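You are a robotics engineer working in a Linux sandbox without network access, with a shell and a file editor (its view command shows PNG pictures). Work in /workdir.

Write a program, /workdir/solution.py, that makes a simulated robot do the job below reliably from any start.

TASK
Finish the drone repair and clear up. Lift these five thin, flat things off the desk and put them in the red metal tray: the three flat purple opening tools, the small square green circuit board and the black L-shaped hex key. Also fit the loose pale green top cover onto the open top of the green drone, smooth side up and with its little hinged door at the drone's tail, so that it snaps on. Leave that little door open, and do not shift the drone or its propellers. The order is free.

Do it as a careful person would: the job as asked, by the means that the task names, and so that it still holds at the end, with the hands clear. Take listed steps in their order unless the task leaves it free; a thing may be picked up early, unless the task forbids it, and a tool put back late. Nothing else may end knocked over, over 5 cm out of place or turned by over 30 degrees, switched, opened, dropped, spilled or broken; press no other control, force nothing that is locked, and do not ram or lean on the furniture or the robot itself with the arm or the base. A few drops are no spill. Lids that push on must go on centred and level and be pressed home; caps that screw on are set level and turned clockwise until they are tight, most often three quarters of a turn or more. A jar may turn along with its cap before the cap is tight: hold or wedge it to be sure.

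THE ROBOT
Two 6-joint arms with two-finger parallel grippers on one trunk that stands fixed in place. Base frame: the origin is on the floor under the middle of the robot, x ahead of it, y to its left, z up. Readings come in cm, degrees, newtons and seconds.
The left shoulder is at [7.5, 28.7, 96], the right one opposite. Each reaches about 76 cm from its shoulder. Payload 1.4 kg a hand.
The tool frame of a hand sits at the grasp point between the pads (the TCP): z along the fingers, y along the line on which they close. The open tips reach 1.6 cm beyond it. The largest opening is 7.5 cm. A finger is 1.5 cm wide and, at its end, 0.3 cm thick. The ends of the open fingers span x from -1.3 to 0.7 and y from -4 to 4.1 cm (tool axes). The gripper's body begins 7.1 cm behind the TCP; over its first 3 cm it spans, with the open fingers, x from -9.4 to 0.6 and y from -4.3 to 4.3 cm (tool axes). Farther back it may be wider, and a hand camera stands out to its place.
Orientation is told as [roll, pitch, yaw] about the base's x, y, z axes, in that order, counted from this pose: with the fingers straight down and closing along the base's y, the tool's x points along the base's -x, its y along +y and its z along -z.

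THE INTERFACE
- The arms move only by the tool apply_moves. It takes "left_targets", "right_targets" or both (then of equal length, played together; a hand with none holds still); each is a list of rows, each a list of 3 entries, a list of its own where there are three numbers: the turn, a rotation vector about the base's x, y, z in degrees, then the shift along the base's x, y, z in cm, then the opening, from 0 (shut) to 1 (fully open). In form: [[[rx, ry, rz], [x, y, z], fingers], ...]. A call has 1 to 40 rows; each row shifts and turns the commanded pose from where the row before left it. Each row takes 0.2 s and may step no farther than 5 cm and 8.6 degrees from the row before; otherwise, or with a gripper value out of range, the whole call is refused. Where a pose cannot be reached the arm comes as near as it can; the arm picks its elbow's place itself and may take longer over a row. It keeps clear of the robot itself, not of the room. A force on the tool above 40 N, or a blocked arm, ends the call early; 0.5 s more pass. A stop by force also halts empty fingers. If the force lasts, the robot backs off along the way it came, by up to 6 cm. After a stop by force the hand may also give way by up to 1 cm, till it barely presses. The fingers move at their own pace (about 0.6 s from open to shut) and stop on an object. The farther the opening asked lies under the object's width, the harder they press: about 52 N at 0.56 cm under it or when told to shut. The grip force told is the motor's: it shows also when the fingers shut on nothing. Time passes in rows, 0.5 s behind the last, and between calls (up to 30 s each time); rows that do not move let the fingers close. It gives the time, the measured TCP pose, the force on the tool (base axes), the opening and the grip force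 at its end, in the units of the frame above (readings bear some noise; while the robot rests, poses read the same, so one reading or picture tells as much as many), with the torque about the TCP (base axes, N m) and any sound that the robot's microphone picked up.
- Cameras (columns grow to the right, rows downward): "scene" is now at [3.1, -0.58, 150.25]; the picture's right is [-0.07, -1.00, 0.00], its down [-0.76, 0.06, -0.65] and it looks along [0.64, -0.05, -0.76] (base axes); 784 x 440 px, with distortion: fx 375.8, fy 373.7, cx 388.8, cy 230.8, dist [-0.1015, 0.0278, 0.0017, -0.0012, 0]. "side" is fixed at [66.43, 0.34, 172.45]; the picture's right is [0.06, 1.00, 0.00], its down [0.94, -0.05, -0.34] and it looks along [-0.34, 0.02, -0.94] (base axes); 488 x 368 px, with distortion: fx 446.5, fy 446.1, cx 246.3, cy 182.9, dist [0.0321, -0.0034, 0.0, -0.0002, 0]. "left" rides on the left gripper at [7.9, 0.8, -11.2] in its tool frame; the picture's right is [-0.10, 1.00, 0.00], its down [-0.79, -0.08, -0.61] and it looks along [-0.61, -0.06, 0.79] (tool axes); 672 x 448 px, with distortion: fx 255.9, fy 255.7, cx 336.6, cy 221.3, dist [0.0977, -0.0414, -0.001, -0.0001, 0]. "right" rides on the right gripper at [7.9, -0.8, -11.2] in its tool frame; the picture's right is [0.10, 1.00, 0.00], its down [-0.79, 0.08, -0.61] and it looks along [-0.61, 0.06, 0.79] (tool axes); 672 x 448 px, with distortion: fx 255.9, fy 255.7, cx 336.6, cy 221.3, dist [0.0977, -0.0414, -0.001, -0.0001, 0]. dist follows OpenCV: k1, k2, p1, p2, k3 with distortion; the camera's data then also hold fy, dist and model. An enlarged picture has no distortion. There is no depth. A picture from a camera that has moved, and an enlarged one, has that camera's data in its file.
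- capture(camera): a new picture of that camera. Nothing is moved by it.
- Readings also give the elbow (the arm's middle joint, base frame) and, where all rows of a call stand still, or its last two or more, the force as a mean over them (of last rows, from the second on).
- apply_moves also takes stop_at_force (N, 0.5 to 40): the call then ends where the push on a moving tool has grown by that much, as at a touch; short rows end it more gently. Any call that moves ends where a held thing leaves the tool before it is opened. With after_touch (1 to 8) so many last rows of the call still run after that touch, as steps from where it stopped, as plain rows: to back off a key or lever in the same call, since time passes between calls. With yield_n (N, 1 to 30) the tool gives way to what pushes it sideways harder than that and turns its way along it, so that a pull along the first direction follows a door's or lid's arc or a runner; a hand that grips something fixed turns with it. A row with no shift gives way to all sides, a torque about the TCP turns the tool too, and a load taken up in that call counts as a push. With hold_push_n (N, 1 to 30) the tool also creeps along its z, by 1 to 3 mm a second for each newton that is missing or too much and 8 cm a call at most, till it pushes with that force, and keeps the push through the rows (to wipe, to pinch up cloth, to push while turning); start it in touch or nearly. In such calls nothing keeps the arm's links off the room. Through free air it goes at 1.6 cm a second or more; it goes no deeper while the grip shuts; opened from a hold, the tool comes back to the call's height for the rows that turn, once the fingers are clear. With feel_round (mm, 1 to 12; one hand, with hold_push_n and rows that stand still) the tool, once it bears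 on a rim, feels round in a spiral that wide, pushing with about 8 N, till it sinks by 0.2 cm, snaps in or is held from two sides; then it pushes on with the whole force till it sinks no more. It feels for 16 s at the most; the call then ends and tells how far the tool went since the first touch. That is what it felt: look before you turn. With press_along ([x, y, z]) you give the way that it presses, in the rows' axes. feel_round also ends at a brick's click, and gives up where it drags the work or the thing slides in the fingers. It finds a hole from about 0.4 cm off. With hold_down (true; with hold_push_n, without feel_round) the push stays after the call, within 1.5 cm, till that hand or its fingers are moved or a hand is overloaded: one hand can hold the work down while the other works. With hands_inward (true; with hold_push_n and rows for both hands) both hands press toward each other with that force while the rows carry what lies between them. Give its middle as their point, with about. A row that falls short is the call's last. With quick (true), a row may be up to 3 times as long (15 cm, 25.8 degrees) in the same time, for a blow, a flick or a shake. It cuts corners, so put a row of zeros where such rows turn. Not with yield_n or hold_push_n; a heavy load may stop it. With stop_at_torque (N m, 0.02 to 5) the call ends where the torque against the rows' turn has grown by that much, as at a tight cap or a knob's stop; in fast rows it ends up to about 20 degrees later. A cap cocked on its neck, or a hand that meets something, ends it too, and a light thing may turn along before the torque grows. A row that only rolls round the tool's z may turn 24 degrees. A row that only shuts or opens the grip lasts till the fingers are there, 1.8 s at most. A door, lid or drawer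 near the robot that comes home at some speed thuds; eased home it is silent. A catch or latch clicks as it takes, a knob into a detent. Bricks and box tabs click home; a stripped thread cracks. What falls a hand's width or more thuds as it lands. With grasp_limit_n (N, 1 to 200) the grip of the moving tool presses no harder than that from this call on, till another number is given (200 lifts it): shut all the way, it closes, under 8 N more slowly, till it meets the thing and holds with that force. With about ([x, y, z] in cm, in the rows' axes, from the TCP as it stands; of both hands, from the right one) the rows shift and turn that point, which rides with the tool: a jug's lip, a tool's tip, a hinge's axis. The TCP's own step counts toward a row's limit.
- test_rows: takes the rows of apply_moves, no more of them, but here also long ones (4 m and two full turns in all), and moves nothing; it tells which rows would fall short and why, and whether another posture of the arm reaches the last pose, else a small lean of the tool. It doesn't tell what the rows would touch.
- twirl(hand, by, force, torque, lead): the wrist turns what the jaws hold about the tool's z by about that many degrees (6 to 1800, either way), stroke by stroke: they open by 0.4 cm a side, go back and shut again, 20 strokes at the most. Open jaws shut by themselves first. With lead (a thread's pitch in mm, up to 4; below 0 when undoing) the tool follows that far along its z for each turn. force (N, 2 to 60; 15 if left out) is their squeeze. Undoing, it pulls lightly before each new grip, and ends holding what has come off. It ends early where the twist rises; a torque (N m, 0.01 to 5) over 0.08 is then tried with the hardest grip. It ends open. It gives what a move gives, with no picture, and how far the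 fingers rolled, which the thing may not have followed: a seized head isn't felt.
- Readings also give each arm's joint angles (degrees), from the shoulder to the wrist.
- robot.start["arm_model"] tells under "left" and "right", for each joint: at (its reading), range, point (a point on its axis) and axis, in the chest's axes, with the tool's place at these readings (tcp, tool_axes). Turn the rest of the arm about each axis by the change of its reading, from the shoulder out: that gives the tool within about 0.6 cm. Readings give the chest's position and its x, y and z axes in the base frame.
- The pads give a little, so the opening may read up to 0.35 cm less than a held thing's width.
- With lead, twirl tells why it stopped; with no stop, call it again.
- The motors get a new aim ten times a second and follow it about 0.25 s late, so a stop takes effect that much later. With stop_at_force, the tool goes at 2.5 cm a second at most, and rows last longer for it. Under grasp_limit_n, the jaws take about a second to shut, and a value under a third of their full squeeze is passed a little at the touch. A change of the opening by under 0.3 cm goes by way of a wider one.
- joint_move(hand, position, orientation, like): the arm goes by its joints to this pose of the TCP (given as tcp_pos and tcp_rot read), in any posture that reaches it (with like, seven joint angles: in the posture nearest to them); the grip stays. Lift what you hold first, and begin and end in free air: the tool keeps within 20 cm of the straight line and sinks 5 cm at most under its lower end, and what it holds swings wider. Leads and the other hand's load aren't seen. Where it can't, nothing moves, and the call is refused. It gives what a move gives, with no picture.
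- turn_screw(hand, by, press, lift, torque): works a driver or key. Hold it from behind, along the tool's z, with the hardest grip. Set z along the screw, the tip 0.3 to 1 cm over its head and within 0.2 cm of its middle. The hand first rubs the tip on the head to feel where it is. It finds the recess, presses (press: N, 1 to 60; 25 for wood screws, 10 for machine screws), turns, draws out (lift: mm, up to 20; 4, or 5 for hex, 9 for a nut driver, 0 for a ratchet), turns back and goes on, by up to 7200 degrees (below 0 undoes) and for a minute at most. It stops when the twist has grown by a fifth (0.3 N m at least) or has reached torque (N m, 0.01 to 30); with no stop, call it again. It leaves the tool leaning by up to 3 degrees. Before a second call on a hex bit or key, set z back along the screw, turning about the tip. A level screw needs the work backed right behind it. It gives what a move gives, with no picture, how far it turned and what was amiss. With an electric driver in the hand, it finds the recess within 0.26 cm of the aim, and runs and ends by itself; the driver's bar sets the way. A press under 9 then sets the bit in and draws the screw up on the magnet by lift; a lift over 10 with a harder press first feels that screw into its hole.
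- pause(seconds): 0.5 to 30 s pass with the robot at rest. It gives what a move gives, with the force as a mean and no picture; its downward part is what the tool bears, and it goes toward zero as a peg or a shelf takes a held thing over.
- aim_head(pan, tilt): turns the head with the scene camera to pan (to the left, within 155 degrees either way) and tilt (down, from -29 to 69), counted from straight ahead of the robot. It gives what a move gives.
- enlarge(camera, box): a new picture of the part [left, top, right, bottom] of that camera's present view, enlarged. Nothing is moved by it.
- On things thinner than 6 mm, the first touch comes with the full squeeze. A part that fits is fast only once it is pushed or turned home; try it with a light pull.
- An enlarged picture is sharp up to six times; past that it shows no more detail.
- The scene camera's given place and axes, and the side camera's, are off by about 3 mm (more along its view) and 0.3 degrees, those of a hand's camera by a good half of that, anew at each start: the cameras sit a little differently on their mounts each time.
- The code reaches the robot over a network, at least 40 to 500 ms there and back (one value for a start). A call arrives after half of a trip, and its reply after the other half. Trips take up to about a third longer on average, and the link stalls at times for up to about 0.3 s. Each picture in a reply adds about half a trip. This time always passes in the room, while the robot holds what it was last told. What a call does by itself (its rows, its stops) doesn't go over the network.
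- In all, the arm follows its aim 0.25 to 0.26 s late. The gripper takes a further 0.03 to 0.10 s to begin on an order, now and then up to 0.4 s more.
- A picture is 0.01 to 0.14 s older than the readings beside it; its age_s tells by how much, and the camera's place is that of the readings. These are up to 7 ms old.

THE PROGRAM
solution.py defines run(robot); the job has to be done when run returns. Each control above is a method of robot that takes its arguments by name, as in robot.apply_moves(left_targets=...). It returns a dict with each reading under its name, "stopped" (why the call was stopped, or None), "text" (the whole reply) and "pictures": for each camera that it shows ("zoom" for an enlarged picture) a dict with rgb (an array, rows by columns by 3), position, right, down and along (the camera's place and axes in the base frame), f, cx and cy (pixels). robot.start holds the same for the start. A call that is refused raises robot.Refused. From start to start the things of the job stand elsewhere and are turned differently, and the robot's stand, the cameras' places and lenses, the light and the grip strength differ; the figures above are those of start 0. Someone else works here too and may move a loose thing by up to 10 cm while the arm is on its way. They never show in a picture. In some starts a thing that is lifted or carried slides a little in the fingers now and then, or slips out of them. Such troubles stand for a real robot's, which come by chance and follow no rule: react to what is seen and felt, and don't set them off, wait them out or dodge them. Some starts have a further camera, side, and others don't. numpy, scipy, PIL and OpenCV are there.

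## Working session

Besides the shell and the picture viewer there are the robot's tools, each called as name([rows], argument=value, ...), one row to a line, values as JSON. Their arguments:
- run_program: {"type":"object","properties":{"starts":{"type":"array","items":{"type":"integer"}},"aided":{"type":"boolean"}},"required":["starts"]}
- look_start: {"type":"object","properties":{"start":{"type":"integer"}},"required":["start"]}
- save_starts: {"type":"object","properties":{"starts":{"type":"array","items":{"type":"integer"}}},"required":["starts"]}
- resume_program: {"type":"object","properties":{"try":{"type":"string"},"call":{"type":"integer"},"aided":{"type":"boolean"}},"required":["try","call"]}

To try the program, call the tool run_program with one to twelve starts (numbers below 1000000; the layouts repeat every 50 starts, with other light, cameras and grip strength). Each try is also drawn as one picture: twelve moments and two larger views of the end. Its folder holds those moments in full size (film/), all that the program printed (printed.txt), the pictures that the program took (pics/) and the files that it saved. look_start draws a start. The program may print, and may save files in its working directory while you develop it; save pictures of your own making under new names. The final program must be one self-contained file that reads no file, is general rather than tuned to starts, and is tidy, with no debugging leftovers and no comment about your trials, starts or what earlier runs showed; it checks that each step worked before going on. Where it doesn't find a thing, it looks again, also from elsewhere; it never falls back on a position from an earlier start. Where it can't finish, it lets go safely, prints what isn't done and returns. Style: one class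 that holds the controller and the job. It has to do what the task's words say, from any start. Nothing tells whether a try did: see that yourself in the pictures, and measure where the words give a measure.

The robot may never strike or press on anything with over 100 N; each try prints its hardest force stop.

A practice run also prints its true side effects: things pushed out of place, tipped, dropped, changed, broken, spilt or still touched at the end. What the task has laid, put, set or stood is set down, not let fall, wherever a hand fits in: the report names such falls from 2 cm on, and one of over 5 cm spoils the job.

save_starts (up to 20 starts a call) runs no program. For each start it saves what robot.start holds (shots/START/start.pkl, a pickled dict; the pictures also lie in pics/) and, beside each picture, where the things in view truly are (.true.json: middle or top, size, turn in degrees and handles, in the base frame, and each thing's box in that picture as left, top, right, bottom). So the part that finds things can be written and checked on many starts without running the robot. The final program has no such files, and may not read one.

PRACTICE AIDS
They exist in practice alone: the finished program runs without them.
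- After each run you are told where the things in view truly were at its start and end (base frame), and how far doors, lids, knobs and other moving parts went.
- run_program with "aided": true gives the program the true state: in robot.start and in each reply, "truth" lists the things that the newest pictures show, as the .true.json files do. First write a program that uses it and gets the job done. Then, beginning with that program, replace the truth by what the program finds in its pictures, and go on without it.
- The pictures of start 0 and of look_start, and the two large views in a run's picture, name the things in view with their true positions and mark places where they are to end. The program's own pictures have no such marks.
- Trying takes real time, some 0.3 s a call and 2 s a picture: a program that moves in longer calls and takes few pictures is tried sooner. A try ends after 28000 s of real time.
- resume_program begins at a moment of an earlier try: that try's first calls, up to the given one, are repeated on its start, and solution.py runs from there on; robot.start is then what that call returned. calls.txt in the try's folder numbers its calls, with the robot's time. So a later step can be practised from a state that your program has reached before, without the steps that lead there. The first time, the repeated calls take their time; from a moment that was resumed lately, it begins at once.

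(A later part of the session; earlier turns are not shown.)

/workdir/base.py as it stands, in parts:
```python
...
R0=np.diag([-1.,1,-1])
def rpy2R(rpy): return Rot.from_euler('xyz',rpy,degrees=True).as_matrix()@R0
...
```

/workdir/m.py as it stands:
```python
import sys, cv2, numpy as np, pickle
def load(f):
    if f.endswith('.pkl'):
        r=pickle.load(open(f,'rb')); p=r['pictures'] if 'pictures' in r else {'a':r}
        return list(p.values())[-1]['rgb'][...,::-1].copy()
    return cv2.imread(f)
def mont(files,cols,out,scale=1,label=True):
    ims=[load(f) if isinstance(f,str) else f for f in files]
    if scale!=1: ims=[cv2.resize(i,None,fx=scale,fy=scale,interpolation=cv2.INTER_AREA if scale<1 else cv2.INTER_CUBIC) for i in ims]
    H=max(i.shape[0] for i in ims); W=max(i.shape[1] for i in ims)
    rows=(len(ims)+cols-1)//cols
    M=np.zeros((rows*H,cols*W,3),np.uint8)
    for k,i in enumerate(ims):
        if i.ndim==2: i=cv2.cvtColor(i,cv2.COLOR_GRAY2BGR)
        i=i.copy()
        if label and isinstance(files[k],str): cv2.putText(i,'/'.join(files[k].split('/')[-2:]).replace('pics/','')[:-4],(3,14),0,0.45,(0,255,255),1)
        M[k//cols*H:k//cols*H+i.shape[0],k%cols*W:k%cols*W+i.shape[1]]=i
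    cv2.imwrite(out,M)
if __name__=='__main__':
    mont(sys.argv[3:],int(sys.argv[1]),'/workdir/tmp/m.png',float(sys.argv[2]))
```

View /workdir/tmp/m.png

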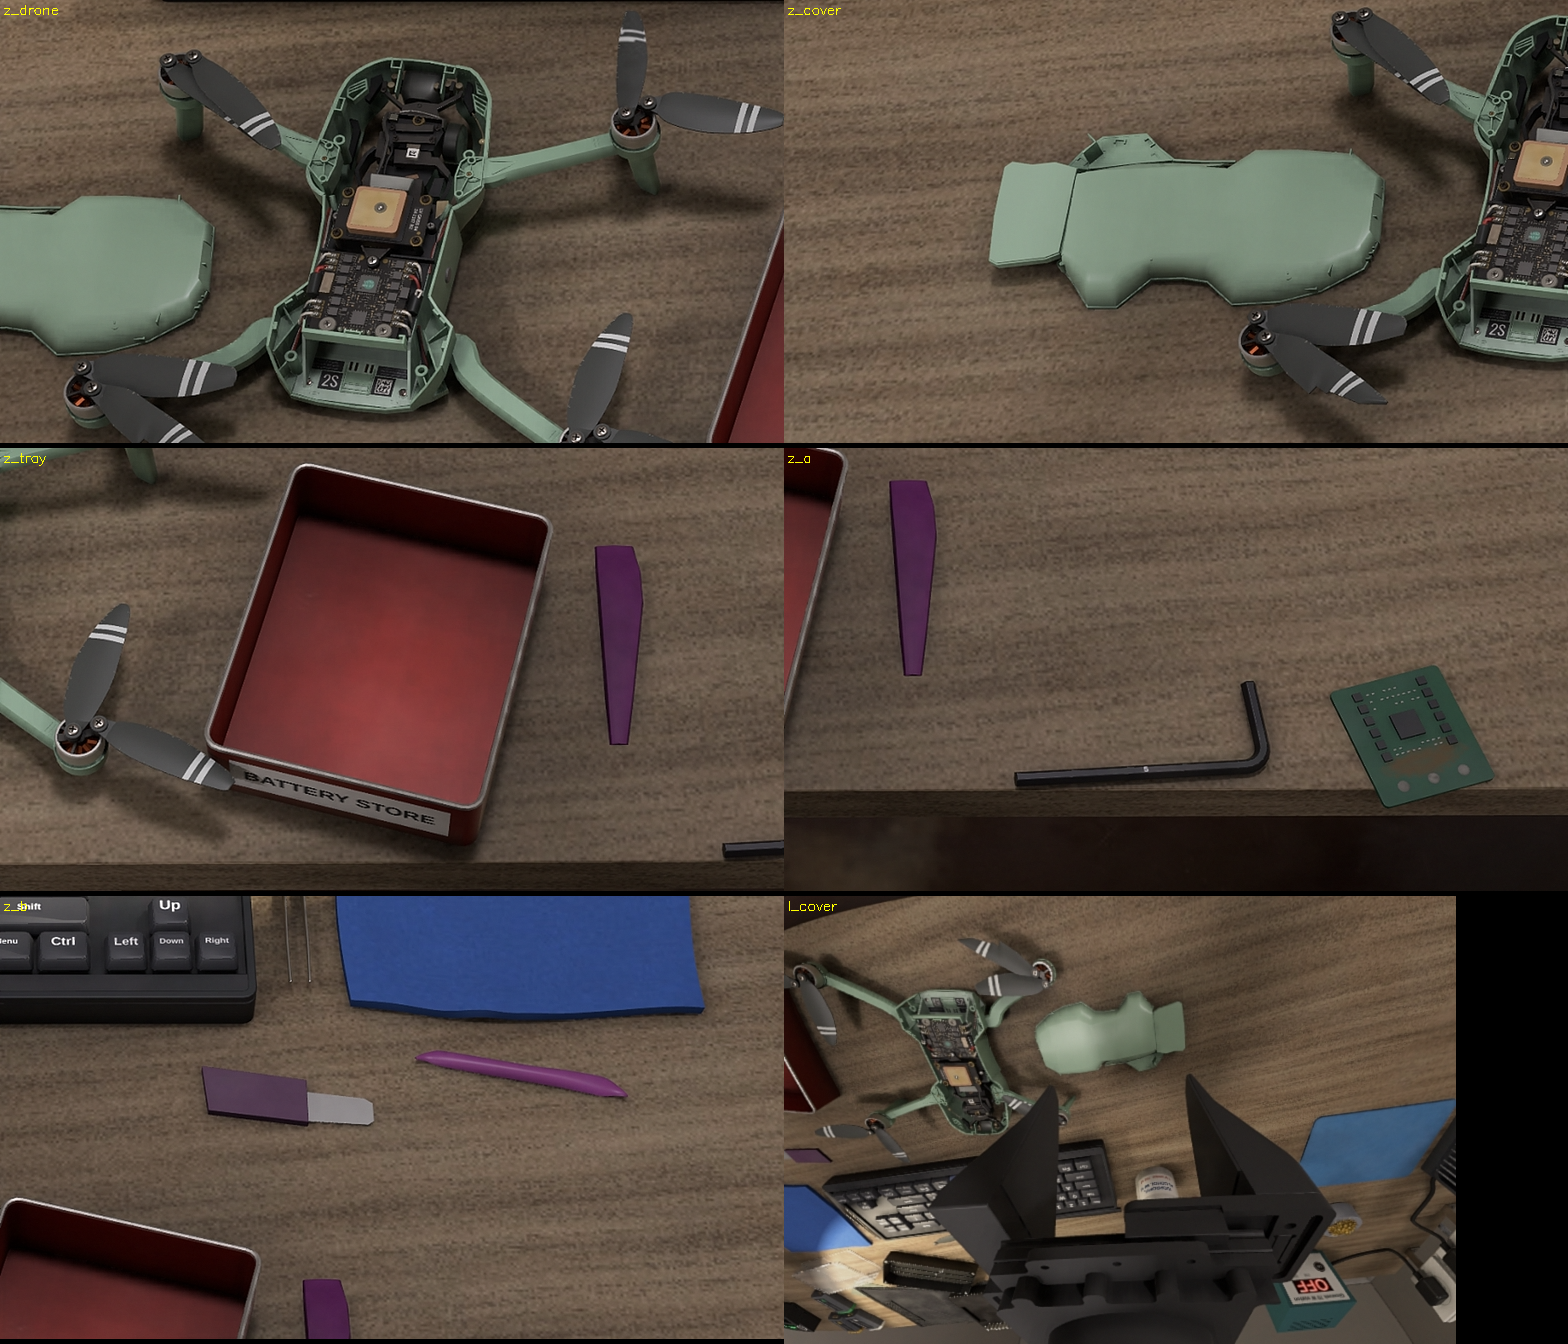

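```bash
cd /workdir/runs/003_start0; python3 ../../m.py 2 1.2 lz_cover.pkl l_cover2.pkl l_drone.pkl lz_drone.pkl; python3 -c "
import pickle
r=pickle.load(open('lz_cover.pkl','rb')); print([t['name'] for t in r['truth']] if isinstance(r['truth'],list) else r['truth'])
r=pickle.load(open('z_cover.pkl','rb')); print(r['truth']); print(r.keys())
"
```

```text
['hex key', 'red battery tray', 'wide opening wedge', 'pry tool', 'steel case opener', 'spare motor board', 'camera drone', 'screw of the front left first propeller blade', 'screw of the chipped propeller blade', 'drone top cover', 'front left first propeller blade', 'rear left motor', 'battery door', 'front left motor', 'front left second propeller blade', 'rear left first propeller blade']
[{'name': 'hex key', 'centre': [36.9, -18.6, 75.2], 'size': [9.5, 3.6, 0.5], 'yaw': -87.0, 'tilt': 0, 'foot_top_z': [75.0, 75.5], 'handles': [[35.3, -17.7, 75.2]]}, {'name': 'red battery tray', 'top': [42.5, -1.9, 75.2], 'size': [9.4, 11.8], 'yaw': -105.0}, {'name': 'wide opening wedge', 'centre': [43.7, -11.0, 75.2], 'size': [1.8, 8.6, 0.4], 'yaw': 90.0, 'tilt': 0, 'foot_top_z': [75.0, 75.4]}, {'name': 'pry tool', 'centre': [58.0, -19.9, 75.2], 'size': [1.6, 8.8, 0.5], 'yaw': 162.0, 'tilt': 0, 'foot_top_z': [75.0, 75.5]}, {'name': 'steel case opener', 'centre': [56.6, -10.1, 75.2], 'size': [2.3, 7.2, 0.4], 'yaw': -7.0, 'tilt': 0, 'foot_top_z': [75.0, 75.3]}, {'name': 'spare motor board', 'centre': [36.9, -28.7, 75.1], 'size': [4.4, 4.8, 0.3], 'yaw': -75.0, 'tilt': 0, 'foot_top_z': [75.0, 75.3]}, {'name': 'camera drone', 'centre': [48.0, 16.7, 77.0], 'size': [7.1, 14.0, 4.0], 'yaw': -100.0, 'tilt': 0, 'foot_top_z': [75.0, 79.0]}, {'name': 'screw of the chipped propeller blade', 'centre': [40.6, 26.6, 78.2], 'size': [0.4, 0.4, 0.3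], 'yaw': -103.0, 'tilt': 0, 'foot_top_z': [78.0, 78.3]}, {'name': 'screw of the rear left first propeller blade', 'centre': [41.4, 27.1, 78.1], 'size': [0.4, 0.4, 0.3], 'yaw': -103.0, 'tilt': 0, 'foot_top_z': [78.0, 78.3]}, {'name': 'rear left motor', 'centre': [40.8, 26.9, 77.4], 'moves': 'turns', 'axis': [0.0, 0.0, 1.0], 'pivot': [40.8, 26.9, 77.7], 'now': 0.0, 'shut_open': [0.0, 360.0]}, {'name': 'chipped propeller blade', 'centre': [39.2, 24.3, 78.1], 'moves': 'turns', 'axis': [0.0, 0.0, 1.0], 'pivot': [40.6, 26.6, 78.1], 'now': -0.0, 'shut_open': [0.0, 360.0]}, {'name': 'battery door', 'centre': [47.1, 37.3, 76.5], 'moves': 'turns', 'axis': [-1.0, -0.04, -0.03], 'pivot': [45.3, 35.8, 76.2], 'now': 0.0, 'shut_open': [75.0, 0.0]}, {'name': 'rear left first propeller blade', 'centre': [41.2, 24.2, 78.0], 'moves': 'turns', 'axis': [0.0, 0.0, 1.0], 'pivot': [41.4, 27.1, 78.1], 'now': 0.0, 'shut_open': [0.0, 360.0]}, {'name': 'rear left drone arm', 'centre': [41.8, 24.8, 76.5], 'handles': [[41.4, 25.9, 76.5]], 'moves': 'turns', 'axis': [0.0, 0.0, -1.0], 'pivot': [43.8, 20.4, 76.4], 'now': 0.0, 'shut_open': [0.0, 100.0]}, {'name': 'drone top cover', 'centre': [47.4, 30.4, 75.6], 'size': [7.8, 12.8, 1.4], 'yaw': 180.0, 'tilt': 3, 'foot_top_z': [74.5, 76.7]}, {'name': 'front left first propeller blade', 'centre': [52.0, 23.4, 80.0], 'moves': 'turns', 'axis': [0.0, 0.0, 1.0], 'pivot': [53.8, 25.4, 80.1], 'now': 0.0, 'shut_open': [0.0, 360.0]}]
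dict_keys(['stopped', 'text', '5.78 times; it has an f, cx and cy of its own', 'truth', 'pictures'])
```

View /workdir/tmp/m.png

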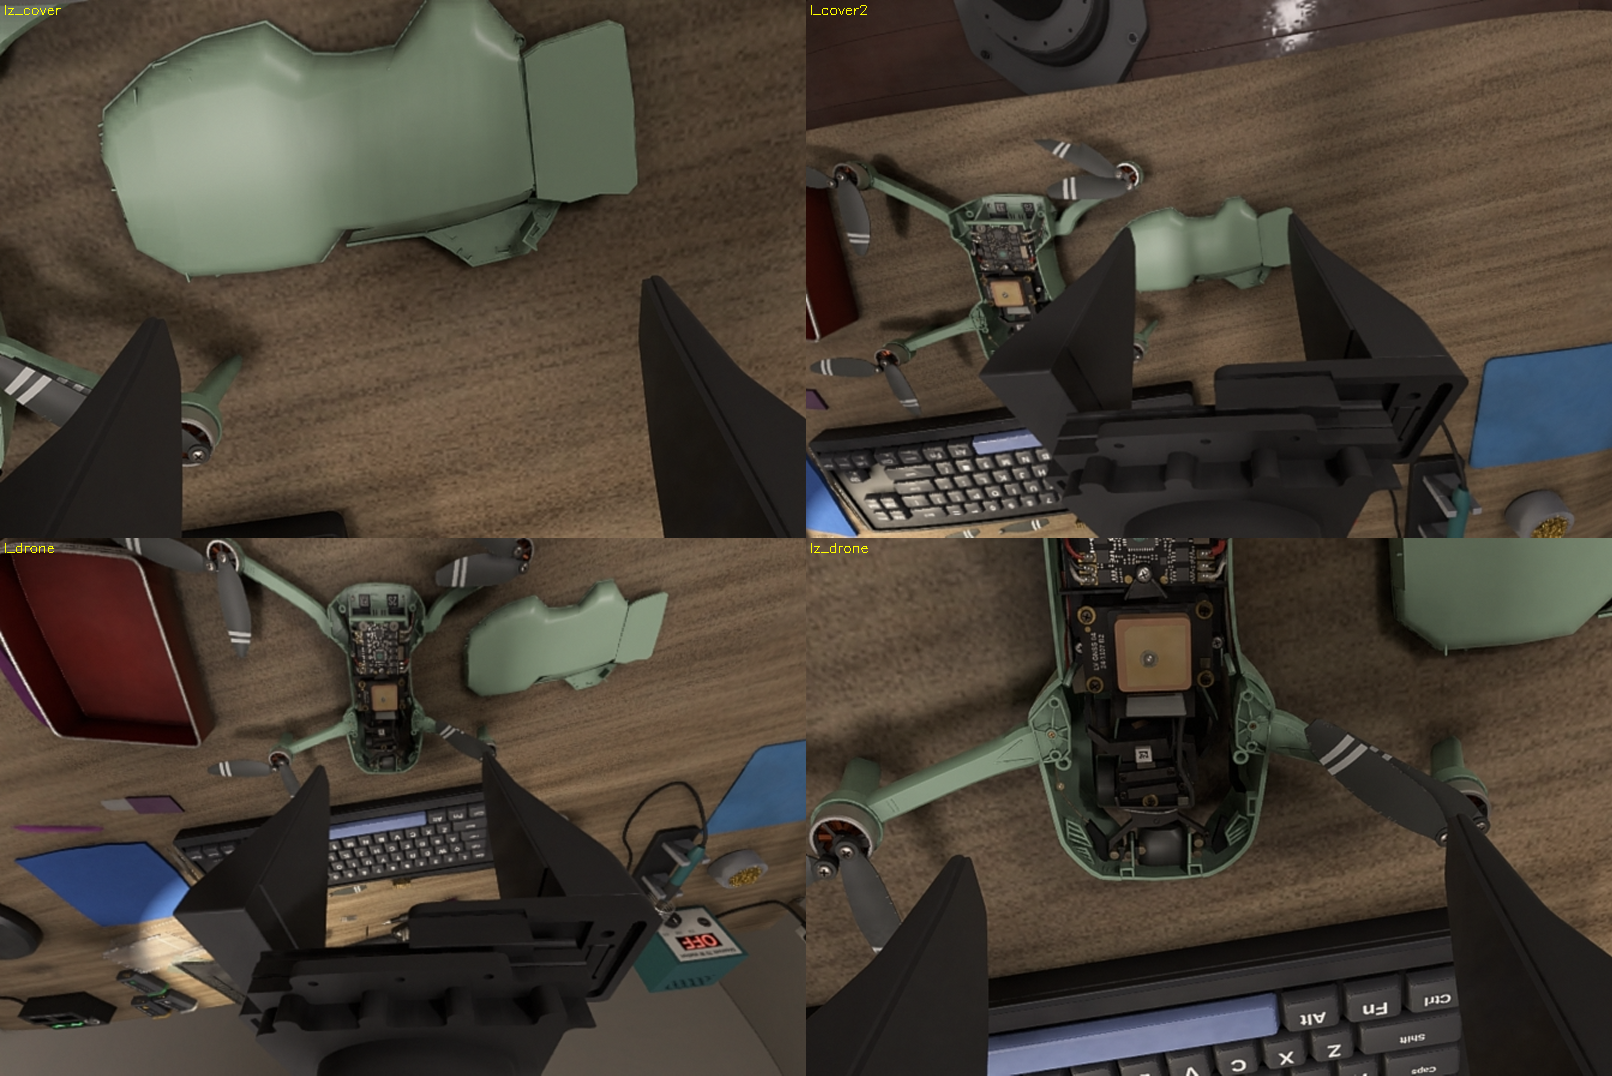

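```bash
cd /workdir; cat > kin.py <<'E'
import numpy as np
from scipy.spatial.transform import Rotation as Rot
def skew(v):
    x,y,z=np.moveaxis(v,-1,0); o=np.zeros_like(x)
    return np.stack([np.stack([o,-z,y],-1),np.stack([z,o,-x],-1),np.stack([-y,x,o],-1)],-2)
class Arm:
    def __init__(s,start,h):
        m=start['arm_model'][h]
        s.use=[i for i,a in enumerate(m['axis']) if np.linalg.norm(a)>0.5]
        ch=np.array(start['chest position'])
        s.at=np.array(m['at'])[s.use]; s.rng=np.array(m['range'])[s.use]
        s.pt=np.array(m['point'])[s.use]+ch; s.ax=np.array(m['axis'])[s.use]; s.ax/=np.linalg.norm(s.ax,axis=1,keepdims=True)
        s.tcp=np.array(m['tcp'])+ch; s.R=Rot.from_matrix(np.array(m['tool_axes']).T).as_matrix()
    def fk(s,q):
        q=np.atleast_2d(q); n=len(q); R=np.tile(np.eye(3),(n,1,1)); t=np.zeros((n,3)); ax=[];pt=[]
        for i in range(6):
            ax.append(R@s.ax[i]); pt.append(R@s.pt[i]+t)
            Ri=Rot.from_rotvec(np.radians(q[:,i]-s.at[i])[:,None]*s.ax[i]).as_matrix()
            t=t+np.einsum('nij,nj->ni',R,s.pt[i]-Ri@s.pt[i]); R=R@Ri
        return R@s.tcp+t,R@s.R,np.stack(ax,1),np.stack(pt,1)
    def ik(s,P,Rs,q0=None,margin=3):
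        P=np.atleast_2d(P); Rs=np.reshape(Rs,(-1,3,3)); n=len(P)
        if q0 is None:
            az=np.degrees(np.arctan2(P[:,1]-s.pt[0,1],P[:,0]-s.pt[0,0])); yaw=np.degrees(np.arctan2(-Rs[:,0,1],Rs[:,1,1]))
            sg=s.ax[0,2]
            q=np.tile([0,45,75,50,90,0.],(n,1)); q[:,0]=sg*az; q[:,5]=np.clip(-sg*((yaw-az+180)%360-180),-110,110)
        else: q=np.tile(q0,(n,1)).astype(float)
        for it in range(40):
            p,R,ax,pt=s.fk(q)
            e=np.c_[P-p,20*Rot.from_matrix(Rs@R.transpose(0,2,1)).as_rotvec()]
            J=np.concatenate([np.cross(ax,p[:,None]-pt),20*ax],2).transpose(0,2,1)
            dq=np.linalg.solve(J.transpose(0,2,1)@J+1.0*np.eye(6),np.einsum('nij,ni->nj',J,e)[...,None])[...,0]
            q=np.clip(q+np.clip(np.degrees(dq),-20,20),s.rng[:,0]+margin,s.rng[:,1]-margin)
        return q,np.linalg.norm(e,axis=1)
E
python3 - <<'E'
import pickle,json,glob
from kin import *; from base import *
st=pickle.load(open('shots/0/start.pkl','rb'))
A={h:Arm(st,h) for h in('left','right')}
for q in ([-36.2, -4.6, 104.8, 79.9, 90.5, -36.2],[-2.7, 40.0, 67.8, 71.5, 89.6, -3.1],[-2.6, 53.6, 56.9, 84.6, 90.5, -2.4],[16.6, 41.5, 60.7, 72.7, 91.4, 16.2]):
    p,R,_,_=A['left'].fk(q); print(p.round(2),Rot.from_matrix(R[0]@R0.T).as_euler('xyz',degrees=True).round(1))
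print(A['left'].ik([46,32,90],rpy2R([0,0,30])),A['right'].ik([46,-32,77],rpy2R([0,0,30])))
for s in range(40):
    d={}
    for f in glob.glob(f'shots/{s}/pics/*.true.json'):
        for t in json.load(open(f))['things']:
            if 'centre' in t or t['name'] not in d: d[t['name']]=t
    out=[]
    for n in ['hex key','pry tool','steel case opener','wide opening wedge','spare motor board']:
        t=d[n]; c=np.array(t['centre']); c[2]=75
        yaws=[t['yaw']+k for k in ((0,180) if n=='hex key' else (0,90,180,270) if 'board' in n else (90,270))]
        best=None
        cand=[(h,y+dy,ti,dy) for h in A for y in yaws for dy in(0,-15,15,-30,30) for ti in range(-45,46,5)]
        for h in A:
            cs=[x for x in cand if x[0]==h]
            Rs=np.array([rpy2R([0,x[2],x[1]]) for x in cs]); P=c-1.6*Rs[:,:,2]
            q,e=A[h].ik(P,Rs,margin=6)
            for x,qq,ee in zip(cs,q,e):
                if ee<0.1 and qq[2]>20:
                    cost=abs(x[2])+2*abs(x[3])+(20 if h=='left' else 0)
                    if best is None or cost<best[0]: best=(cost,h[0],x[2],x[3])
        out.append(f"{n[:3]}:{best[1:] if best else None}" if not best or best[0]>0 else '')
    print(s,[o for o in out if o], 'drone',d['camera drone']['centre'][:2],d['camera drone']['yaw'],'tray',d['red battery tray'].get('top',d['red battery tray'].get('centre'))[:2],d['red battery tray']['yaw'])
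E
```

```text
[[21.7  44.89 99.89]] [0.3 0.4 0. ]
[[45.98 32.01 90.37]] [-0.4 -0.7 -0.4]
[[43.74 32.04 86.66]] [-0.1 15.1  0.1]
[[46.63 17.03 92.13]] [-0.1 -5.3 -0.3]
(array([[-5.4757932 , 39.77500527, 69.14790185, 71.0767794 , 90.00260727,
        24.52057515]]), array([2.17102604e-14])) (array([[  0.25631688,  48.72618956,  84.46007218,  46.80401932,
         90.00187839, -29.73531744]]), array([3.57894648e-14]))
0 ["pry:('r', 10, 0)", "ste:('r', 10, 0)"] drone [48.0, 16.7] -100.0 tray [42.5, -1.9] -105.0
1 ["pry:('r', -5, 0)"] drone [44.0, 14.2] 75.0 tray [41.5, 2.1] 90.0
2 [] drone [41.5, 13.5] -96.0 tray [50.3, -1.5] -89.0
3 [] drone [42.0, 10.8] -106.0 tray [41.5, -2.8] 90.0
4 ["pry:('r', 10, -15)", "spa:('r', -20, 0)"] drone [46.5, 14.0] -82.0 tray [53.0, -2.5] -175.0
5 [] drone [44.1, 14.6] -11.0 tray [48.9, -2.3] -129.0
6 ["pry:('r', -10, 0)", "ste:('r', -40, -15)"] drone [52.3, 18.7] 145.0 tray [53.8, 3.7] -84.0
7 ["wid:('r', -5, 0)"] drone [42.8, 13.1] 107.0 tray [50.4, -3.1] 102.0
8 [] drone [44.7, 9.9] 162.0 tray [49.1, -8.5] -95.0
9 ["ste:('r', -10, 0)", "wid:('r', -15, 0)"] drone [50.1, 15.1] -166.0 tray [55.2, -0.5] 84.0
10 [] drone [44.4, 19.5] 8.0 tray [42.6, 1.5] -77.0
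11 ["pry:('r', -15, 0)", "ste:('r', 10, 0)"] drone [47.7, 8.3] -101.0 tray [52.9, -7.7] -64.0
12 [] drone [40.1, 19.2] -97.0 tray [47.2, 2.9] -159.0
13 [] drone [37.6, 14.9] 170.0 tray [44.3, -2.3] 18.0
14 [] drone [42.8, 9.5] 132.0 tray [52.0, -6.9] 76.0
15 [] drone [44.5, 13.2] 154.0 tray [42.2, -2.2] 97.0
16 [] drone [40.3, 12.0] -152.0 tray [41.5, -2.8] 90.0
17 ["pry:('r', -5, 0)"] drone [39.2, 9.5] -176.0 tray [52.2, -6.9] 8.0
18 [] drone [43.3, 14.3] 2.0 tray [48.0, -1.5] 15.0
19 [] drone [45.5, 11.5] -94.0 tray [44.5, -3.8] 13.0
20 ["pry:('r', -15, 0)", "ste:('r', -20, 0)"] drone [44.7, 16.6] 89.0 tray [56.4, -0.6] 78.0
21 ["pry:('r', -20, 0)"] drone [52.3, 12.3] -69.0 tray [58.3, -2.1] -8.0
22 ["ste:('r', -5, 0)"] drone [46.0, 18.3] 97.0 tray [52.3, -2.3] -162.0
23 [] drone [50.1, 9.6] -23.0 tray [51.3, -7.0] 67.0
24 [] drone [48.4, 8.1] -72.0 tray [53.8, -5.9] -2.0
25 ["pry:('r', 5, 0)"] drone [46.6, 13.8] 96.0 tray [51.4, -3.9] -99.0
26 ["wid:('r', 25, 0)"] drone [46.9, 15.8] -106.0 tray [46.5, 2.2] 90.0
27 ["pry:('r', 20, 30)", "wid:('r', 25, -15)"] drone [52.6, 8.1] -30.0 tray [50.9, -9.2] -155.0
28 [] drone [44.5, 14.9] -103.0 tray [49.2, -2.5] 163.0
29 ["pry:('r', -5, 0)"] drone [49.2, 12.2] -90.0 tray [51.1, -3.8] 137.0
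30 ["pry:('r', -5, 0)", "ste:('r', -5, 0)", "wid:('r', -10, 0)"] drone [48.9, 19.0] -115.0 tray [54.1, 3.0] -66.0
31 [] drone [44.2, 22.2] -90.0 tray [46.6, 5.5] -141.0
32 [] drone [48.5, 20.6] -99.0 tray [51.5, 5.9] -159.0
33 [] drone [46.4, 10.1] 166.0 tray [49.2, -5.7] -173.0
34 ["pry:('r', -5, 0)", "wid:('r', -5, 0)"] drone [37.3, 25.3] 177.0 tray [48.6, 4.0] -93.0
35 [] drone [39.0, 10.6] 178.0 tray [41.8, -6.8] 56.0
36 [] drone [41.3, 14.2] 96.0 tray [47.5, -1.0] -92.0
37 [] drone [39.8, 12.2] -107.0 tray [40.4, -2.9] 116.0
38 ["wid:('r', -5, 0)"] drone [36.7, 16.2] -172.0 tray [44.9, -0.4] -1.0
39 ["pry:('r', -15, 0)", "wid:('l', 45, 0)"] drone [47.8, 17.7] 132.0 tray [51.5, 2.2] 90.0
```

```bash
cd /workdir; cat > base.py <<'E'
import numpy as np, cv2, pickle, time
from scipy.spatial.transform import Rotation as Rot
R0=np.diag([-1.,1,-1])
def rpy2R(rpy): return Rot.from_euler('xyz',rpy,degrees=True).as_matrix()@R0
def R2rpy(R): return Rot.from_matrix(R@R0.T).as_euler('xyz',degrees=True)
def project(p,X):
    X=np.atleast_2d(X)-p['position']
    x=X@p['right']/(X@p['along']); y=X@p['down']/(X@p['along'])
    d=p.get('dist')
    if d is not None:
        r2=x*x+y*y; k=1+d[0]*r2+d[1]*r2*r2
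        x,y=x*k+2*d[2]*x*y+d[3]*(r2+2*x*x), y*k+d[2]*(r2+2*y*y)+2*d[3]*x*y
    return np.c_[p['f']*x+p['cx'],p.get('fy',p['f'])*y+p['cy']]
class B:
    def __init__(s,robot):
        s.r=robot; s.st=dict(robot.start); s.n=0
        s.g={h:min(1,s.st[h+'_grip_width']/7.5) for h in('left','right')}
    def pose(s,h): return np.array(s.st[h+'_tcp_pos']),rpy2R(s.st[h+'_tcp_rot'])
    def rel(s,h,d,rv=(0,0,0),g=None,step=4.5,n=None,**kw):
        d=np.array(d,float); rv=np.array(rv,float)
        if g is not None: s.g[h]=g
        if n is None: n=max(1,int(np.ceil(max(np.linalg.norm(d)/step,np.linalg.norm(rv)/8))))
        s.st=s.r.apply_moves(**{h+'_targets':[[(rv/n).tolist(),(d/n).tolist(),float(s.g[h])]]*n},**kw)
        s.show(h); return s.st
    def go(s,h,pos,rpy=None,g=None,step=4.5,**kw):
        p,Rn=s.pose(h)
        R=Rn if rpy is None else rpy2R(rpy) if np.ndim(rpy)==1 else rpy
        return s.rel(h,np.array(pos,float)-p,Rot.from_matrix(R@Rn.T).as_rotvec(degrees=True),g,step,**kw)
    def show(s,h):
        st=s.st
        print('t',st['t'],h,st[h+'_tcp_pos'],st[h+'_tcp_rot'],'F',st[h+'_force'],'w',st[h+'_grip_width'],st[h+'_grasp_force'],'j',st[h+'_joint angles'],st['stopped'],[ (k,v) for k,v in st.items() if 'sound' in k])
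    def save(s,name,res):
        res=dict(res); res['state']={k:v for k,v in s.st.items() if k not in('pictures','truth','text')}
        pickle.dump(res,open(f'{name}.pkl','wb'))
    def cap(s,cam,name):
        r=s.r.capture(camera=cam); s.save(name,r); return r['pictures'][cam]
    def zoom(s,cam,box,name):
        r=s.r.enlarge(camera=cam,box=[int(v) for v in box]); s.save(name,r); return r['pictures']['zoom']
    def zoomat(s,cam,p,X,k,name):
        u,v=project(p,np.array(X,float))[0]; H,W=p['rgb'].shape[:2]; w=W/k; h=H/k
        u=np.clip(u,w/2,W-w/2); v=np.clip(v,h/2,H-h/2)
        return s.zoom(cam,[u-w/2,v-h/2,u+w/2,v+h/2],name)
    def survey(s):
        s.go('left',[22,45,100],[0,0,0]); s.go('right',[22,-45,100],[0,0,0])
        s.st=s.r.aim_head(pan=0,tilt=58)
        p=s.cap('scene','scene')
        for x in (37,57):
            for y in (-36,-12,12,36): s.zoomat('scene',p,[x,y,75],4.5,f'map_{x}_{y}')
        return p
E
cat > x2.py <<'E'
def run(robot):
    b=B(robot)
    p=b.survey()
    k=0
    for pos,rpy in [([45,-28,90],[0,0,0]),([45,-28,84],[0,0,0]),([45,-28,80],[0,0,0]),([45,-28,80],[0,0,90]),([45,-28,80],[0,0,0]),([45,-28,80],[0,0,-90]),([38,-20,82],[0,0,-90]),([38,-20,82],[0,0,0]),([56,-18,82],[0,-20,0])]:
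        b.go('right',pos,rpy)
        b.cap('right',f'r{k}'); b.zoom('right',[168,40,504,264],f'rz{k}'); k+=1
    b.go('right',[45,-28,82],[0,0,0])
    for j,d in enumerate([0.1]*6+[-0.1]*6):
        b.rel('right',[d,0,0])
    for j,d in enumerate([0.1]*6+[-0.1]*6):
        b.rel('right',[0,d,0])
    for j,d in enumerate([0.1]*6+[-0.1]*6):
        b.rel('right',[0,0,d])
    for g in (1,0.75,0.5,0.25,0.0):
        b.rel('right',[0,0,0],g=g,n=3); b.zoom('right',[224,130,448,280],f'g{int(g*100)}')
    b.go('right',[36,-10,92],[0,0,0],g=1)
    b.go('left',[30,30,96],[0,0,0])
    b.go('left',[36,14,92],Rot.from_euler('x',-45,degrees=True).as_matrix()@rpy2R([0,0,-90]))
    for k,(yaw,g) in enumerate([(0,1),(45,1),(90,1),(90,0),(135,0),(-45,0)]):
        b.go('right',[36,-10,92],[0,0,yaw],g=g)
        p=b.cap('left',f'f{k}'); b.zoomat('left',p,[37,-10,96],2.5,f'fz{k}')
E
cat base.py x2.py > solution.py
```

```text
(no output)
```

run_program(starts=[0], aided=true)

```text
start 0: the program ran to its end; ended at 143 s after 107 calls; force stops 0; side effects: none; picture: runs/004_start0/film.png
truly, at the start (base frame, cm): hex key middle [36.9, -18.6, 75.2], turned -87.0 degrees; red battery tray top [42.5, -1.9, 75.2], turned -105.0 degrees; wide opening wedge middle [43.7, -11.0, 75.2], turned 90.0 degrees; pry tool middle [58.0, -19.9, 75.2], turned 162.0 degrees; steel case opener middle [56.6, -10.1, 75.2], turned -7.0 degrees; spare motor board middle [36.9, -28.7, 75.1], turned -75.0 degrees; camera drone middle [48.0, 16.7, 77.0], turned -100.0 degrees; rear right second propeller blade middle [37.6, 5.7, 78.0], turned to -3.7 degrees (shut 0.0, open 360.0); rear right motor middle [38.5, 8.9, 77.4], turned to -0.1 degrees (shut 0.0, open 360.0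); rear right first propeller blade middle [41.2, 8.4, 78.0], turned to 0.0 degrees (shut 0.0, open 360.0); rear right drone arm middle [40.0, 10.8, 76.5], turned to 0.0 degrees (shut 0.0, open 100.0); chipped propeller blade middle [39.2, 24.3, 78.1], turned to -0.0 degrees (shut 0.0, open 360.0); rear left first propeller blade middle [41.2, 24.2, 78.0], turned to 0.0 degrees (shut 0.0, open 360.0); red battery tray middle [42.5, -1.9, 76.7], turned -105.0 degrees; rear left motor middle [40.8, 26.9, 77.4], turned to 0.0 degrees (shut 0.0, open 360.0); rear left drone arm middle [41.8, 24.8, 76.5], turned to 0.0 degrees (shut 0.0, open 100.0)
truly, at the end (base frame, cm): hex key middle [36.9, -18.6, 75.2], turned -87.0 degrees; red battery tray top [42.5, -1.9, 75.2], turned -105.0 degrees; wide opening wedge middle [43.7, -11.0, 75.2], turned 90.0 degrees; pry tool middle [58.0, -19.9, 75.2], turned 162.0 degrees; steel case opener middle [56.6, -10.1, 75.2], turned -7.0 degrees; spare motor board middle [36.9, -28.7, 75.1], turned -75.0 degrees; camera drone middle [48.0, 16.7, 77.0], turned -100.0 degrees; screw of the rear right first propeller blade middle [38.5, 9.1, 78.1], turned -104.0 degrees; screw of the rear right second propeller blade middle [38.8, 8.2, 78.1], turned -104.0 degrees; rear right motor middle [38.5, 8.9, 77.4], turned to -0.1 degrees (shut 0.0, open 360.0); rear right first propeller blade middle [41.2, 8.4, 78.0], turned to 0.0 degrees (shut 0.0, open 360.0); rear right drone arm middle [40.0, 10.8, 76.5], turned to 0.0 degrees (shut 0.0, open 100.0); rear right second propeller blade middle [37.6, 5.7, 78.0], turned to -3.7 degrees (shut 0.0, open 360.0); chipped propeller blade middle [39.2, 24.3, 78.1], turned to -0.0 degrees (shut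 0.0, open 360.0); rear left first propeller blade middle [41.2, 24.2, 78.0], turned to 0.0 degrees (shut 0.0, open 360.0); drone power button middle [46.2, 14.6, 76.7], slid to -0.0 (shut 0.0, open 0.1)
truly, parts that move: rear right second propeller blade turns from 0 (shut) to 360 (open) degrees: -3.7 at the start, -3.7 to -3.7 on the way, -3.7 at the end; rear right motor turns from 0 (shut) to 360 (open) degrees: -0.1 at the start, -0.1 to -0.1 on the way, -0.1 at the end; rear right first propeller blade turns from 0 (shut) to 360 (open) degrees: 0 at the start, 0 to 0 on the way, 0 at the end; rear right drone arm turns from 0 (shut) to 100 (open) degrees: 0 at the start, 0 to 0 on the way, 0 at the end; chipped propeller blade turns from 0 (shut) to 360 (open) degrees: -0 at the start, -0 to -0 on the way, -0 at the end; rear left first propeller blade turns from 0 (shut) to 360 (open) degrees: 0 at the start, 0 to 0 on the way, 0 at the end; rear left motor turns from 0 (shut) to 360 (open) degrees: 0 at the start, 0 to 0 on the way, 0 at the end; rear left drone arm turns from 0 (shut) to 100 (open) degrees: 0 at the start, 0 to 0 on the way, 0 at the end
2, -0.8] w 7.51 0.0 j [2.6, 44.5, 0.0, 81.3, 56.0, 90.5, 2.5] None []
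t 93.9 right [44.67, -28.2, 81.5] [-0.6, 1.8, 0.1] F [2.1, 0.5, -1.5] w 7.51 0.1 j [2.6, 44.5, 0.0, 81.3, 56.0, 90.5, 2.5] None []
t 95.2 right [44.72, -28.21, 81.48] [-0.6, 1.7, 0.1] F [3.1, 0.4, -0.5] w 7.51 0.1 j [2.6, 44.5, 0.0, 81.3, 55.9, 90.5, 2.5] None []
t 96.3 right [44.76, -28.21, 81.46] [-0.6, 1.6, 0.1] F [1.2, -0.1, 0.1] w 7.51 0.1 j [2.6, 44.5, 0.0, 81.3, 55.8, 90.5, 2.5] None []
t 97.6 right [44.85, -28.21, 81.43] [-0.6, 1.4, 0.1] F [3.6, 0.4, -0.8] w 7.51 0.0 j [2.6, 44.5, 0.0, 81.4, 55.5, 90.5, 2.5] None []
t 99.2 right [44.84, -28.21, 81.43] [-0.6, 1.4, 0.1] F [3.8, 0.1, 0.2] w 7.51 0.2 j [2.6, 44.5, 0.0, 81.4, 55.5, 90.5, 2.5] None []
t 101.8 right [44.83, -28.17, 81.43] [-0.6, 1.4, 0.3] F [3.2, 0.9, 0.1] w 5.6 0.1 j [2.7, 44.5, 0.0, 81.4, 55.5, 90.6, 2.4] None []
t 104.5 right [44.82, -28.16, 81.43] [-0.6, 1.4, 0.3] F [2.2, 0.8, -0.2] w 3.79 0.0 j [2.7, 44.5, 0.0, 81.4, 55.5, 90.6, 2.4] None []
t 107.0 right [44.81, -28.18, 81.43] [-0.6, 1.4, 0.3] F [0.9, -1.0, -1.1] w 1.88 0.0 j [2.7, 44.5, 0.0, 81.4, 55.5, 90.6, 2.4] None []
t 109.6 right [44.81, -28.16, 81.43] [-0.6, 1.4, 0.3] F [0.5, 0.5, -1.2] w 0.0 40.4 j [2.7, 44.5, 0.0, 81.4, 55.5, 90.6, 2.4] None []
t 112.7 right [36.05, -10.12, 91.57] [-0.2, 0.4, 0.3] F [6.2, 2.6, -0.6] w 7.52 0.0 j [30.0, 29.4, 0.0, 82.2, 68.8, 90.0, 29.7] None []
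t 114.5 left [29.68, 29.84, 95.89] [-0.6, 0.3, -0.1] F [-2.8, 0.4, -0.8] w 7.5 0.0 j [0.0, 2.4, 0.0, 107.0, 70.8, 89.4, -0.1] None []
t 118.1 left [36.36, 14.41, 92.09] [0.1, -44.8, -89.4] F [-5.0, 0.4, -1.9] w 7.5 0.1 j [13.0, 7.5, 0.0, 114.8, 44.5, 46.8, -71.1] None []
t 119.3 right [35.95, -10.06, 91.88] [-0.1, 0.3, 0.0] F [0.0, -0.3, -1.5] w 7.52 0.0 j [30.1, 29.0, 0.0, 82.0, 69.2, 89.9, 30.1] None []
t 123.0 right [36.23, -10.02, 92.78] [0.0, -1.2, 44.2] F [-4.2, -3.7, -1.3] w 7.52 0.1 j [34.5, 29.3, 0.0, 79.2, 70.3, 89.8, -9.6] None []
t 126.9 right [35.91, -9.91, 91.54] [1.1, 0.5, 90.0] F [3.7, 3.7, 0.9] w 7.52 0.0 j [39.2, 27.5, 0.0, 85.1, 68.5, 89.7, -50.8] None []
t 130.1 right [36.0, -9.95, 92.01] [-0.2, -0.1, 90.2] F [4.1, 2.4, 0.3] w 0.02 39.9 j [39.2, 26.2, 0.0, 85.9, 67.7, 90.0, -51.0] None []
t 133.8 right [36.11, -10.02, 92.18] [-0.2, -0.3, 134.8] F [5.8, 4.9, 0.1] w 0.02 40.6 j [40.4, 19.2, 0.0, 95.3, 65.4, 89.7, -94.4] None []
t 140.8 right [35.93, -9.83, 91.85] [-1.0, 0.1, -44.1] F [3.3, 1.6, 1.6] w 0.02 39.7 j [27.4, 24.1, 0.0, 89.2, 67.6, 90.2, 71.5] None []
```

```bash
cd /workdir/runs/004_start0; sed -n 3,48p printed.txt | cut -c1-150 | sed 's/ w .* j / j /'; python3 ../../m.py 3 0.9 fz0.pkl fz1.pkl fz2.pkl fz3.pkl fz4.pkl fz5.pkl g100.pkl g50.pkl g0.pkl
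```

```text
t 17.0 right [45.31, -28.1, 90.3] [0.2, -0.9, 0.1] F [-1.7, -1.0, -0.4] j [2.4, 38.0, 0.0, 71.3, 69.8, 89.8, 2.3] None []
t 20.2 right [45.09, -28.08, 84.21] [0.2, -0.3, 0.0] F [-2.0, -0.7, 1.5] j [2.5, 41.2, 0.0, 80.1, 58.4, 89.8, 2.4] None []
t 22.9 right [44.93, -28.06, 79.76] [-0.1, 0.5, -0.2] F [-5.3, 0.2, 2.2] j [2.6, 45.4, 0.0, 83.7, 51.4, 90.1, 2.8] None []
t 28.0 right [44.81, -28.05, 79.22] [0.8, 0.2, 89.7] F [0.9, 0.2, -1.2] j [9.3, 38.3, 0.0, 97.7, 44.8, 90.1, -80.4] None []
t 32.8 right [45.14, -27.78, 80.76] [-0.9, 0.0, 0.9] F [-9.1, -0.9, 1.4] j [3.3, 44.5, 0.0, 82.7, 52.8, 90.9, 2.4] None []
t 37.8 right [44.87, -28.07, 79.42] [-0.8, 0.1, -90.2] F [4.3, 0.4, -2.2] j [-3.7, 37.3, 0.0, 99.0, 44.5, 89.9, 86.5] None []
t 41.0 right [38.17, -20.06, 82.33] [0.1, 0.2, -90.2] F [5.4, -0.1, -0.8] j [9.7, 21.6, 0.0, 116.4, 41.9, 89.8, 99.9] None []
t 46.1 right [38.08, -20.2, 82.19] [0.6, -0.4, -0.5] F [-7.2, -1.5, 0.4] j [14.8, 31.0, 0.0, 102.2, 46.3, 89.5, 15.2] None []
t 49.6 right [56.01, -17.62, 82.22] [0.4, -20.5, 0.2] F [-9.0, -2.1, 0.3] j [14.2, 52.0, 0.0, 65.5, 42.5, 94.5, 13.2] None []
t 52.9 right [44.96, -28.3, 81.19] [-0.6, 1.2, 0.0] F [1.5, 0.2, -0.9] j [2.4, 44.7, 0.0, 81.5, 55.0, 90.5, 2.5] None []
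t 54.1 right [44.93, -28.32, 81.19] [-0.6, 1.2, -0.1] F [1.1, -0.5, -0.7] j [2.4, 44.7, 0.0, 81.5, 55.0, 90.6, 2.5] None []
t 55.5 right [44.91, -28.31, 81.21] [-0.6, 1.3, -0.1] F [-1.6, -0.1, -0.7] j [2.4, 44.7, 0.0, 81.5, 55.1, 90.6, 2.5] None []
t 56.6 right [45.19, -28.27, 81.49] [-0.6, 0.9, 0.0] F [-2.8, 0.0, -0.2] j [2.5, 44.7, 0.0, 80.7, 55.6, 90.6, 2.5] None []
t 57.8 right [45.27, -28.3, 81.59] [-0.6, 0.8, 0.0] F [-5.0, 0.5, 0.4] j [2.5, 44.7, 0.0, 80.4, 55.7, 90.6, 2.5] None []
t 59.0 right [45.49, -28.29, 81.76] [-0.6, 0.5, 0.0] F [-4.7, -0.9, 1.0] j [2.5, 44.7, 0.0, 79.9, 55.9, 90.6, 2.5] None []
t 60.2 right [45.65, -28.25, 81.92] [-0.6, 0.4, 0.0] F [-4.8, 0.1, 0.4] j [2.5, 44.8, 0.0, 79.4, 56.2, 90.6, 2.5] None []
t 61.4 right [45.69, -28.23, 81.91] [-0.6, 0.3, 0.0] F [-4.7, -0.2, 1.3] j [2.5, 44.8, 0.0, 79.4, 56.1, 90.6, 2.5] None []
t 62.6 right [45.59, -28.26, 81.83] [-0.6, 0.4, 0.0] F [1.0, 0.3, 0.0] j [2.4, 44.8, 0.0, 79.6, 56.1, 90.6, 2.5] None []
t 63.8 right [45.35, -28.28, 81.69] [-0.6, 0.8, 0.0] F [1.6, 0.0, -0.1] j [2.5, 44.8, 0.0, 80.1, 56.0, 90.6, 2.5] None []
t 65.1 right [45.11, -28.3, 81.52] [-0.6, 1.2, 0.0] F [0.7, -0.1, 0.6] j [2.4, 44.8, 0.0, 80.5, 55.9, 90.6, 2.5] None []
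t 66.4 right [45.07, -28.21, 81.48] [-0.6, 1.2, 0.1] F [4.5, -0.5, -1.7] j [2.6, 44.8, 0.0, 80.7, 55.8, 90.6, 2.5] None []
t 67.7 right [44.85, -28.29, 81.28] [-0.6, 1.6, 0.0] F [4.7, 0.6, -0.7] j [2.5, 44.8, 0.0, 81.2, 55.6, 90.6, 2.5] None []
t 68.8 right [44.85, -28.29, 81.29] [-0.6, 1.6, 0.0] F [7.5, -0.5, -0.5] j [2.5, 44.8, 0.0, 81.2, 55.6, 90.5, 2.5] None []
t 70.4 right [44.82, -28.23, 81.3] [-0.6, 1.6, 0.1] F [3.3, -0.4, -1.3] j [2.6, 44.8, 0.0, 81.2, 55.6, 90.5, 2.5] None []
t 71.6 right [44.84, -28.15, 81.3] [-0.6, 1.6, 0.1] F [2.1, -0.3, -1.1] j [2.7, 44.8, 0.0, 81.2, 55.6, 90.5, 2.5] None []
t 72.9 right [44.84, -28.12, 81.3] [-0.6, 1.6, 0.2] F [3.4, 0.0, -1.2] j [2.7, 44.8, 0.0, 81.2, 55.6, 90.5, 2.5] None []
t 74.2 right [44.82, -28.01, 81.32] [-0.6, 1.6, 0.3] F [2.7, -0.3, -0.8] j [2.9, 44.8, 0.0, 81.2, 55.6, 90.5, 2.6] None []
t 75.4 right [44.82, -27.99, 81.33] [-0.6, 1.6, 0.3] F [2.5, -0.3, -0.6] j [2.9, 44.8, 0.0, 81.2, 55.6, 90.5, 2.6] None []
t 76.7 right [44.82, -27.98, 81.33] [-0.6, 1.6, 0.3] F [2.4, 0.1, -1.3] j [2.9, 44.8, 0.0, 81.2, 55.6, 90.5, 2.6] None []
t 77.9 right [44.85, -27.99, 81.32] [-0.6, 1.5, 0.3] F [3.2, 0.5, -1.7] j [2.9, 44.8, 0.0, 81.2, 55.5, 90.5, 2.6] None []
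t 79.2 right [44.84, -28.13, 81.28] [-0.6, 1.5, 0.1] F [5.4, -0.1, -1.5] j [2.7, 44.7, 0.0, 81.4, 55.5, 90.5, 2.6] None []
t 80.5 right [44.83, -28.12, 81.25] [-0.6, 1.6, 0.1] F [1.7, -0.1, -1.1] j [2.7, 44.7, 0.0, 81.4, 55.5, 90.5, 2.6] None []
t 81.7 right [44.83, -28.14, 81.26] [-0.6, 1.5, 0.1] F [3.0, -0.4, -1.3] j [2.7, 44.7, 0.0, 81.4, 55.5, 90.5, 2.6] None []
t 82.9 right [44.81, -28.2, 81.26] [-0.6, 1.5, 0.1] F [2.3, 0.3, -1.0] j [2.6, 44.7, 0.0, 81.4, 55.5, 90.5, 2.5] None []
t 84.2 right [44.81, -28.19, 81.28] [-0.6, 1.5, 0.1] F [2.7, 0.0, -0.2] j [2.6, 44.7, 0.0, 81.4, 55.5, 90.5, 2.5] None []
t 85.4 right [44.79, -28.19, 81.31] [-0.6, 1.6, 0.1] F [2.0, -0.1, -0.3] j [2.6, 44.7, 0.0, 81.4, 55.6, 90.5, 2.5] None []
t 86.6 right [44.79, -28.19, 81.31] [-0.6, 1.6, 0.1] F [1.9, -0.1, -0.9] j [2.6, 44.7, 0.0, 81.4, 55.6, 90.5, 2.5] None []
t 87.8 right [44.76, -28.19, 81.39] [-0.6, 1.7, 0.1] F [1.8, 0.2, -1.1] j [2.6, 44.6, 0.0, 81.4, 55.7, 90.5, 2.5] None []
t 89.1 right [44.71, -28.21, 81.45] [-0.6, 1.7, 0.1] F [1.2, 0.6, -1.8] j [2.6, 44.5, 0.0, 81.4, 55.9, 90.5, 2.5] None []
t 90.3 right [44.62, -28.19, 81.49] [-0.6, 1.9, 0.1] F [0.9, -0.3, -2.2] j [2.6, 44.5, 0.0, 81.3, 56.1, 90.5, 2.5] None []
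t 91.5 right [44.63, -28.2, 81.49] [-0.6, 1.9, 0.1] F [0.1, 0.4, -1.8] j [2.6, 44.5, 0.0, 81.3, 56.1, 90.5, 2.5] None []
t 92.7 right [44.67, -28.2, 81.51] [-0.6, 1.8, 0.1] F [3.7, 0.2, -0.8] j [2.6, 44.5, 0.0, 81.3, 56.0, 90.5, 2.5] None []
t 93.9 right [44.67, -28.2, 81.5] [-0.6, 1.8, 0.1] F [2.1, 0.5, -1.5] j [2.6, 44.5, 0.0, 81.3, 56.0, 90.5, 2.5] None []
t 95.2 right [44.72, -28.21, 81.48] [-0.6, 1.7, 0.1] F [3.1, 0.4, -0.5] j [2.6, 44.5, 0.0, 81.3, 55.9, 90.5, 2.5] None []
t 96.3 right [44.76, -28.21, 81.46] [-0.6, 1.6, 0.1] F [1.2, -0.1, 0.1] j [2.6, 44.5, 0.0, 81.3, 55.8, 90.5, 2.5] None []
t 97.6 right [44.85, -28.21, 81.43] [-0.6, 1.4, 0.1] F [3.6, 0.4, -0.8] j [2.6, 44.5, 0.0, 81.4, 55.5, 90.5, 2.5] None []
```

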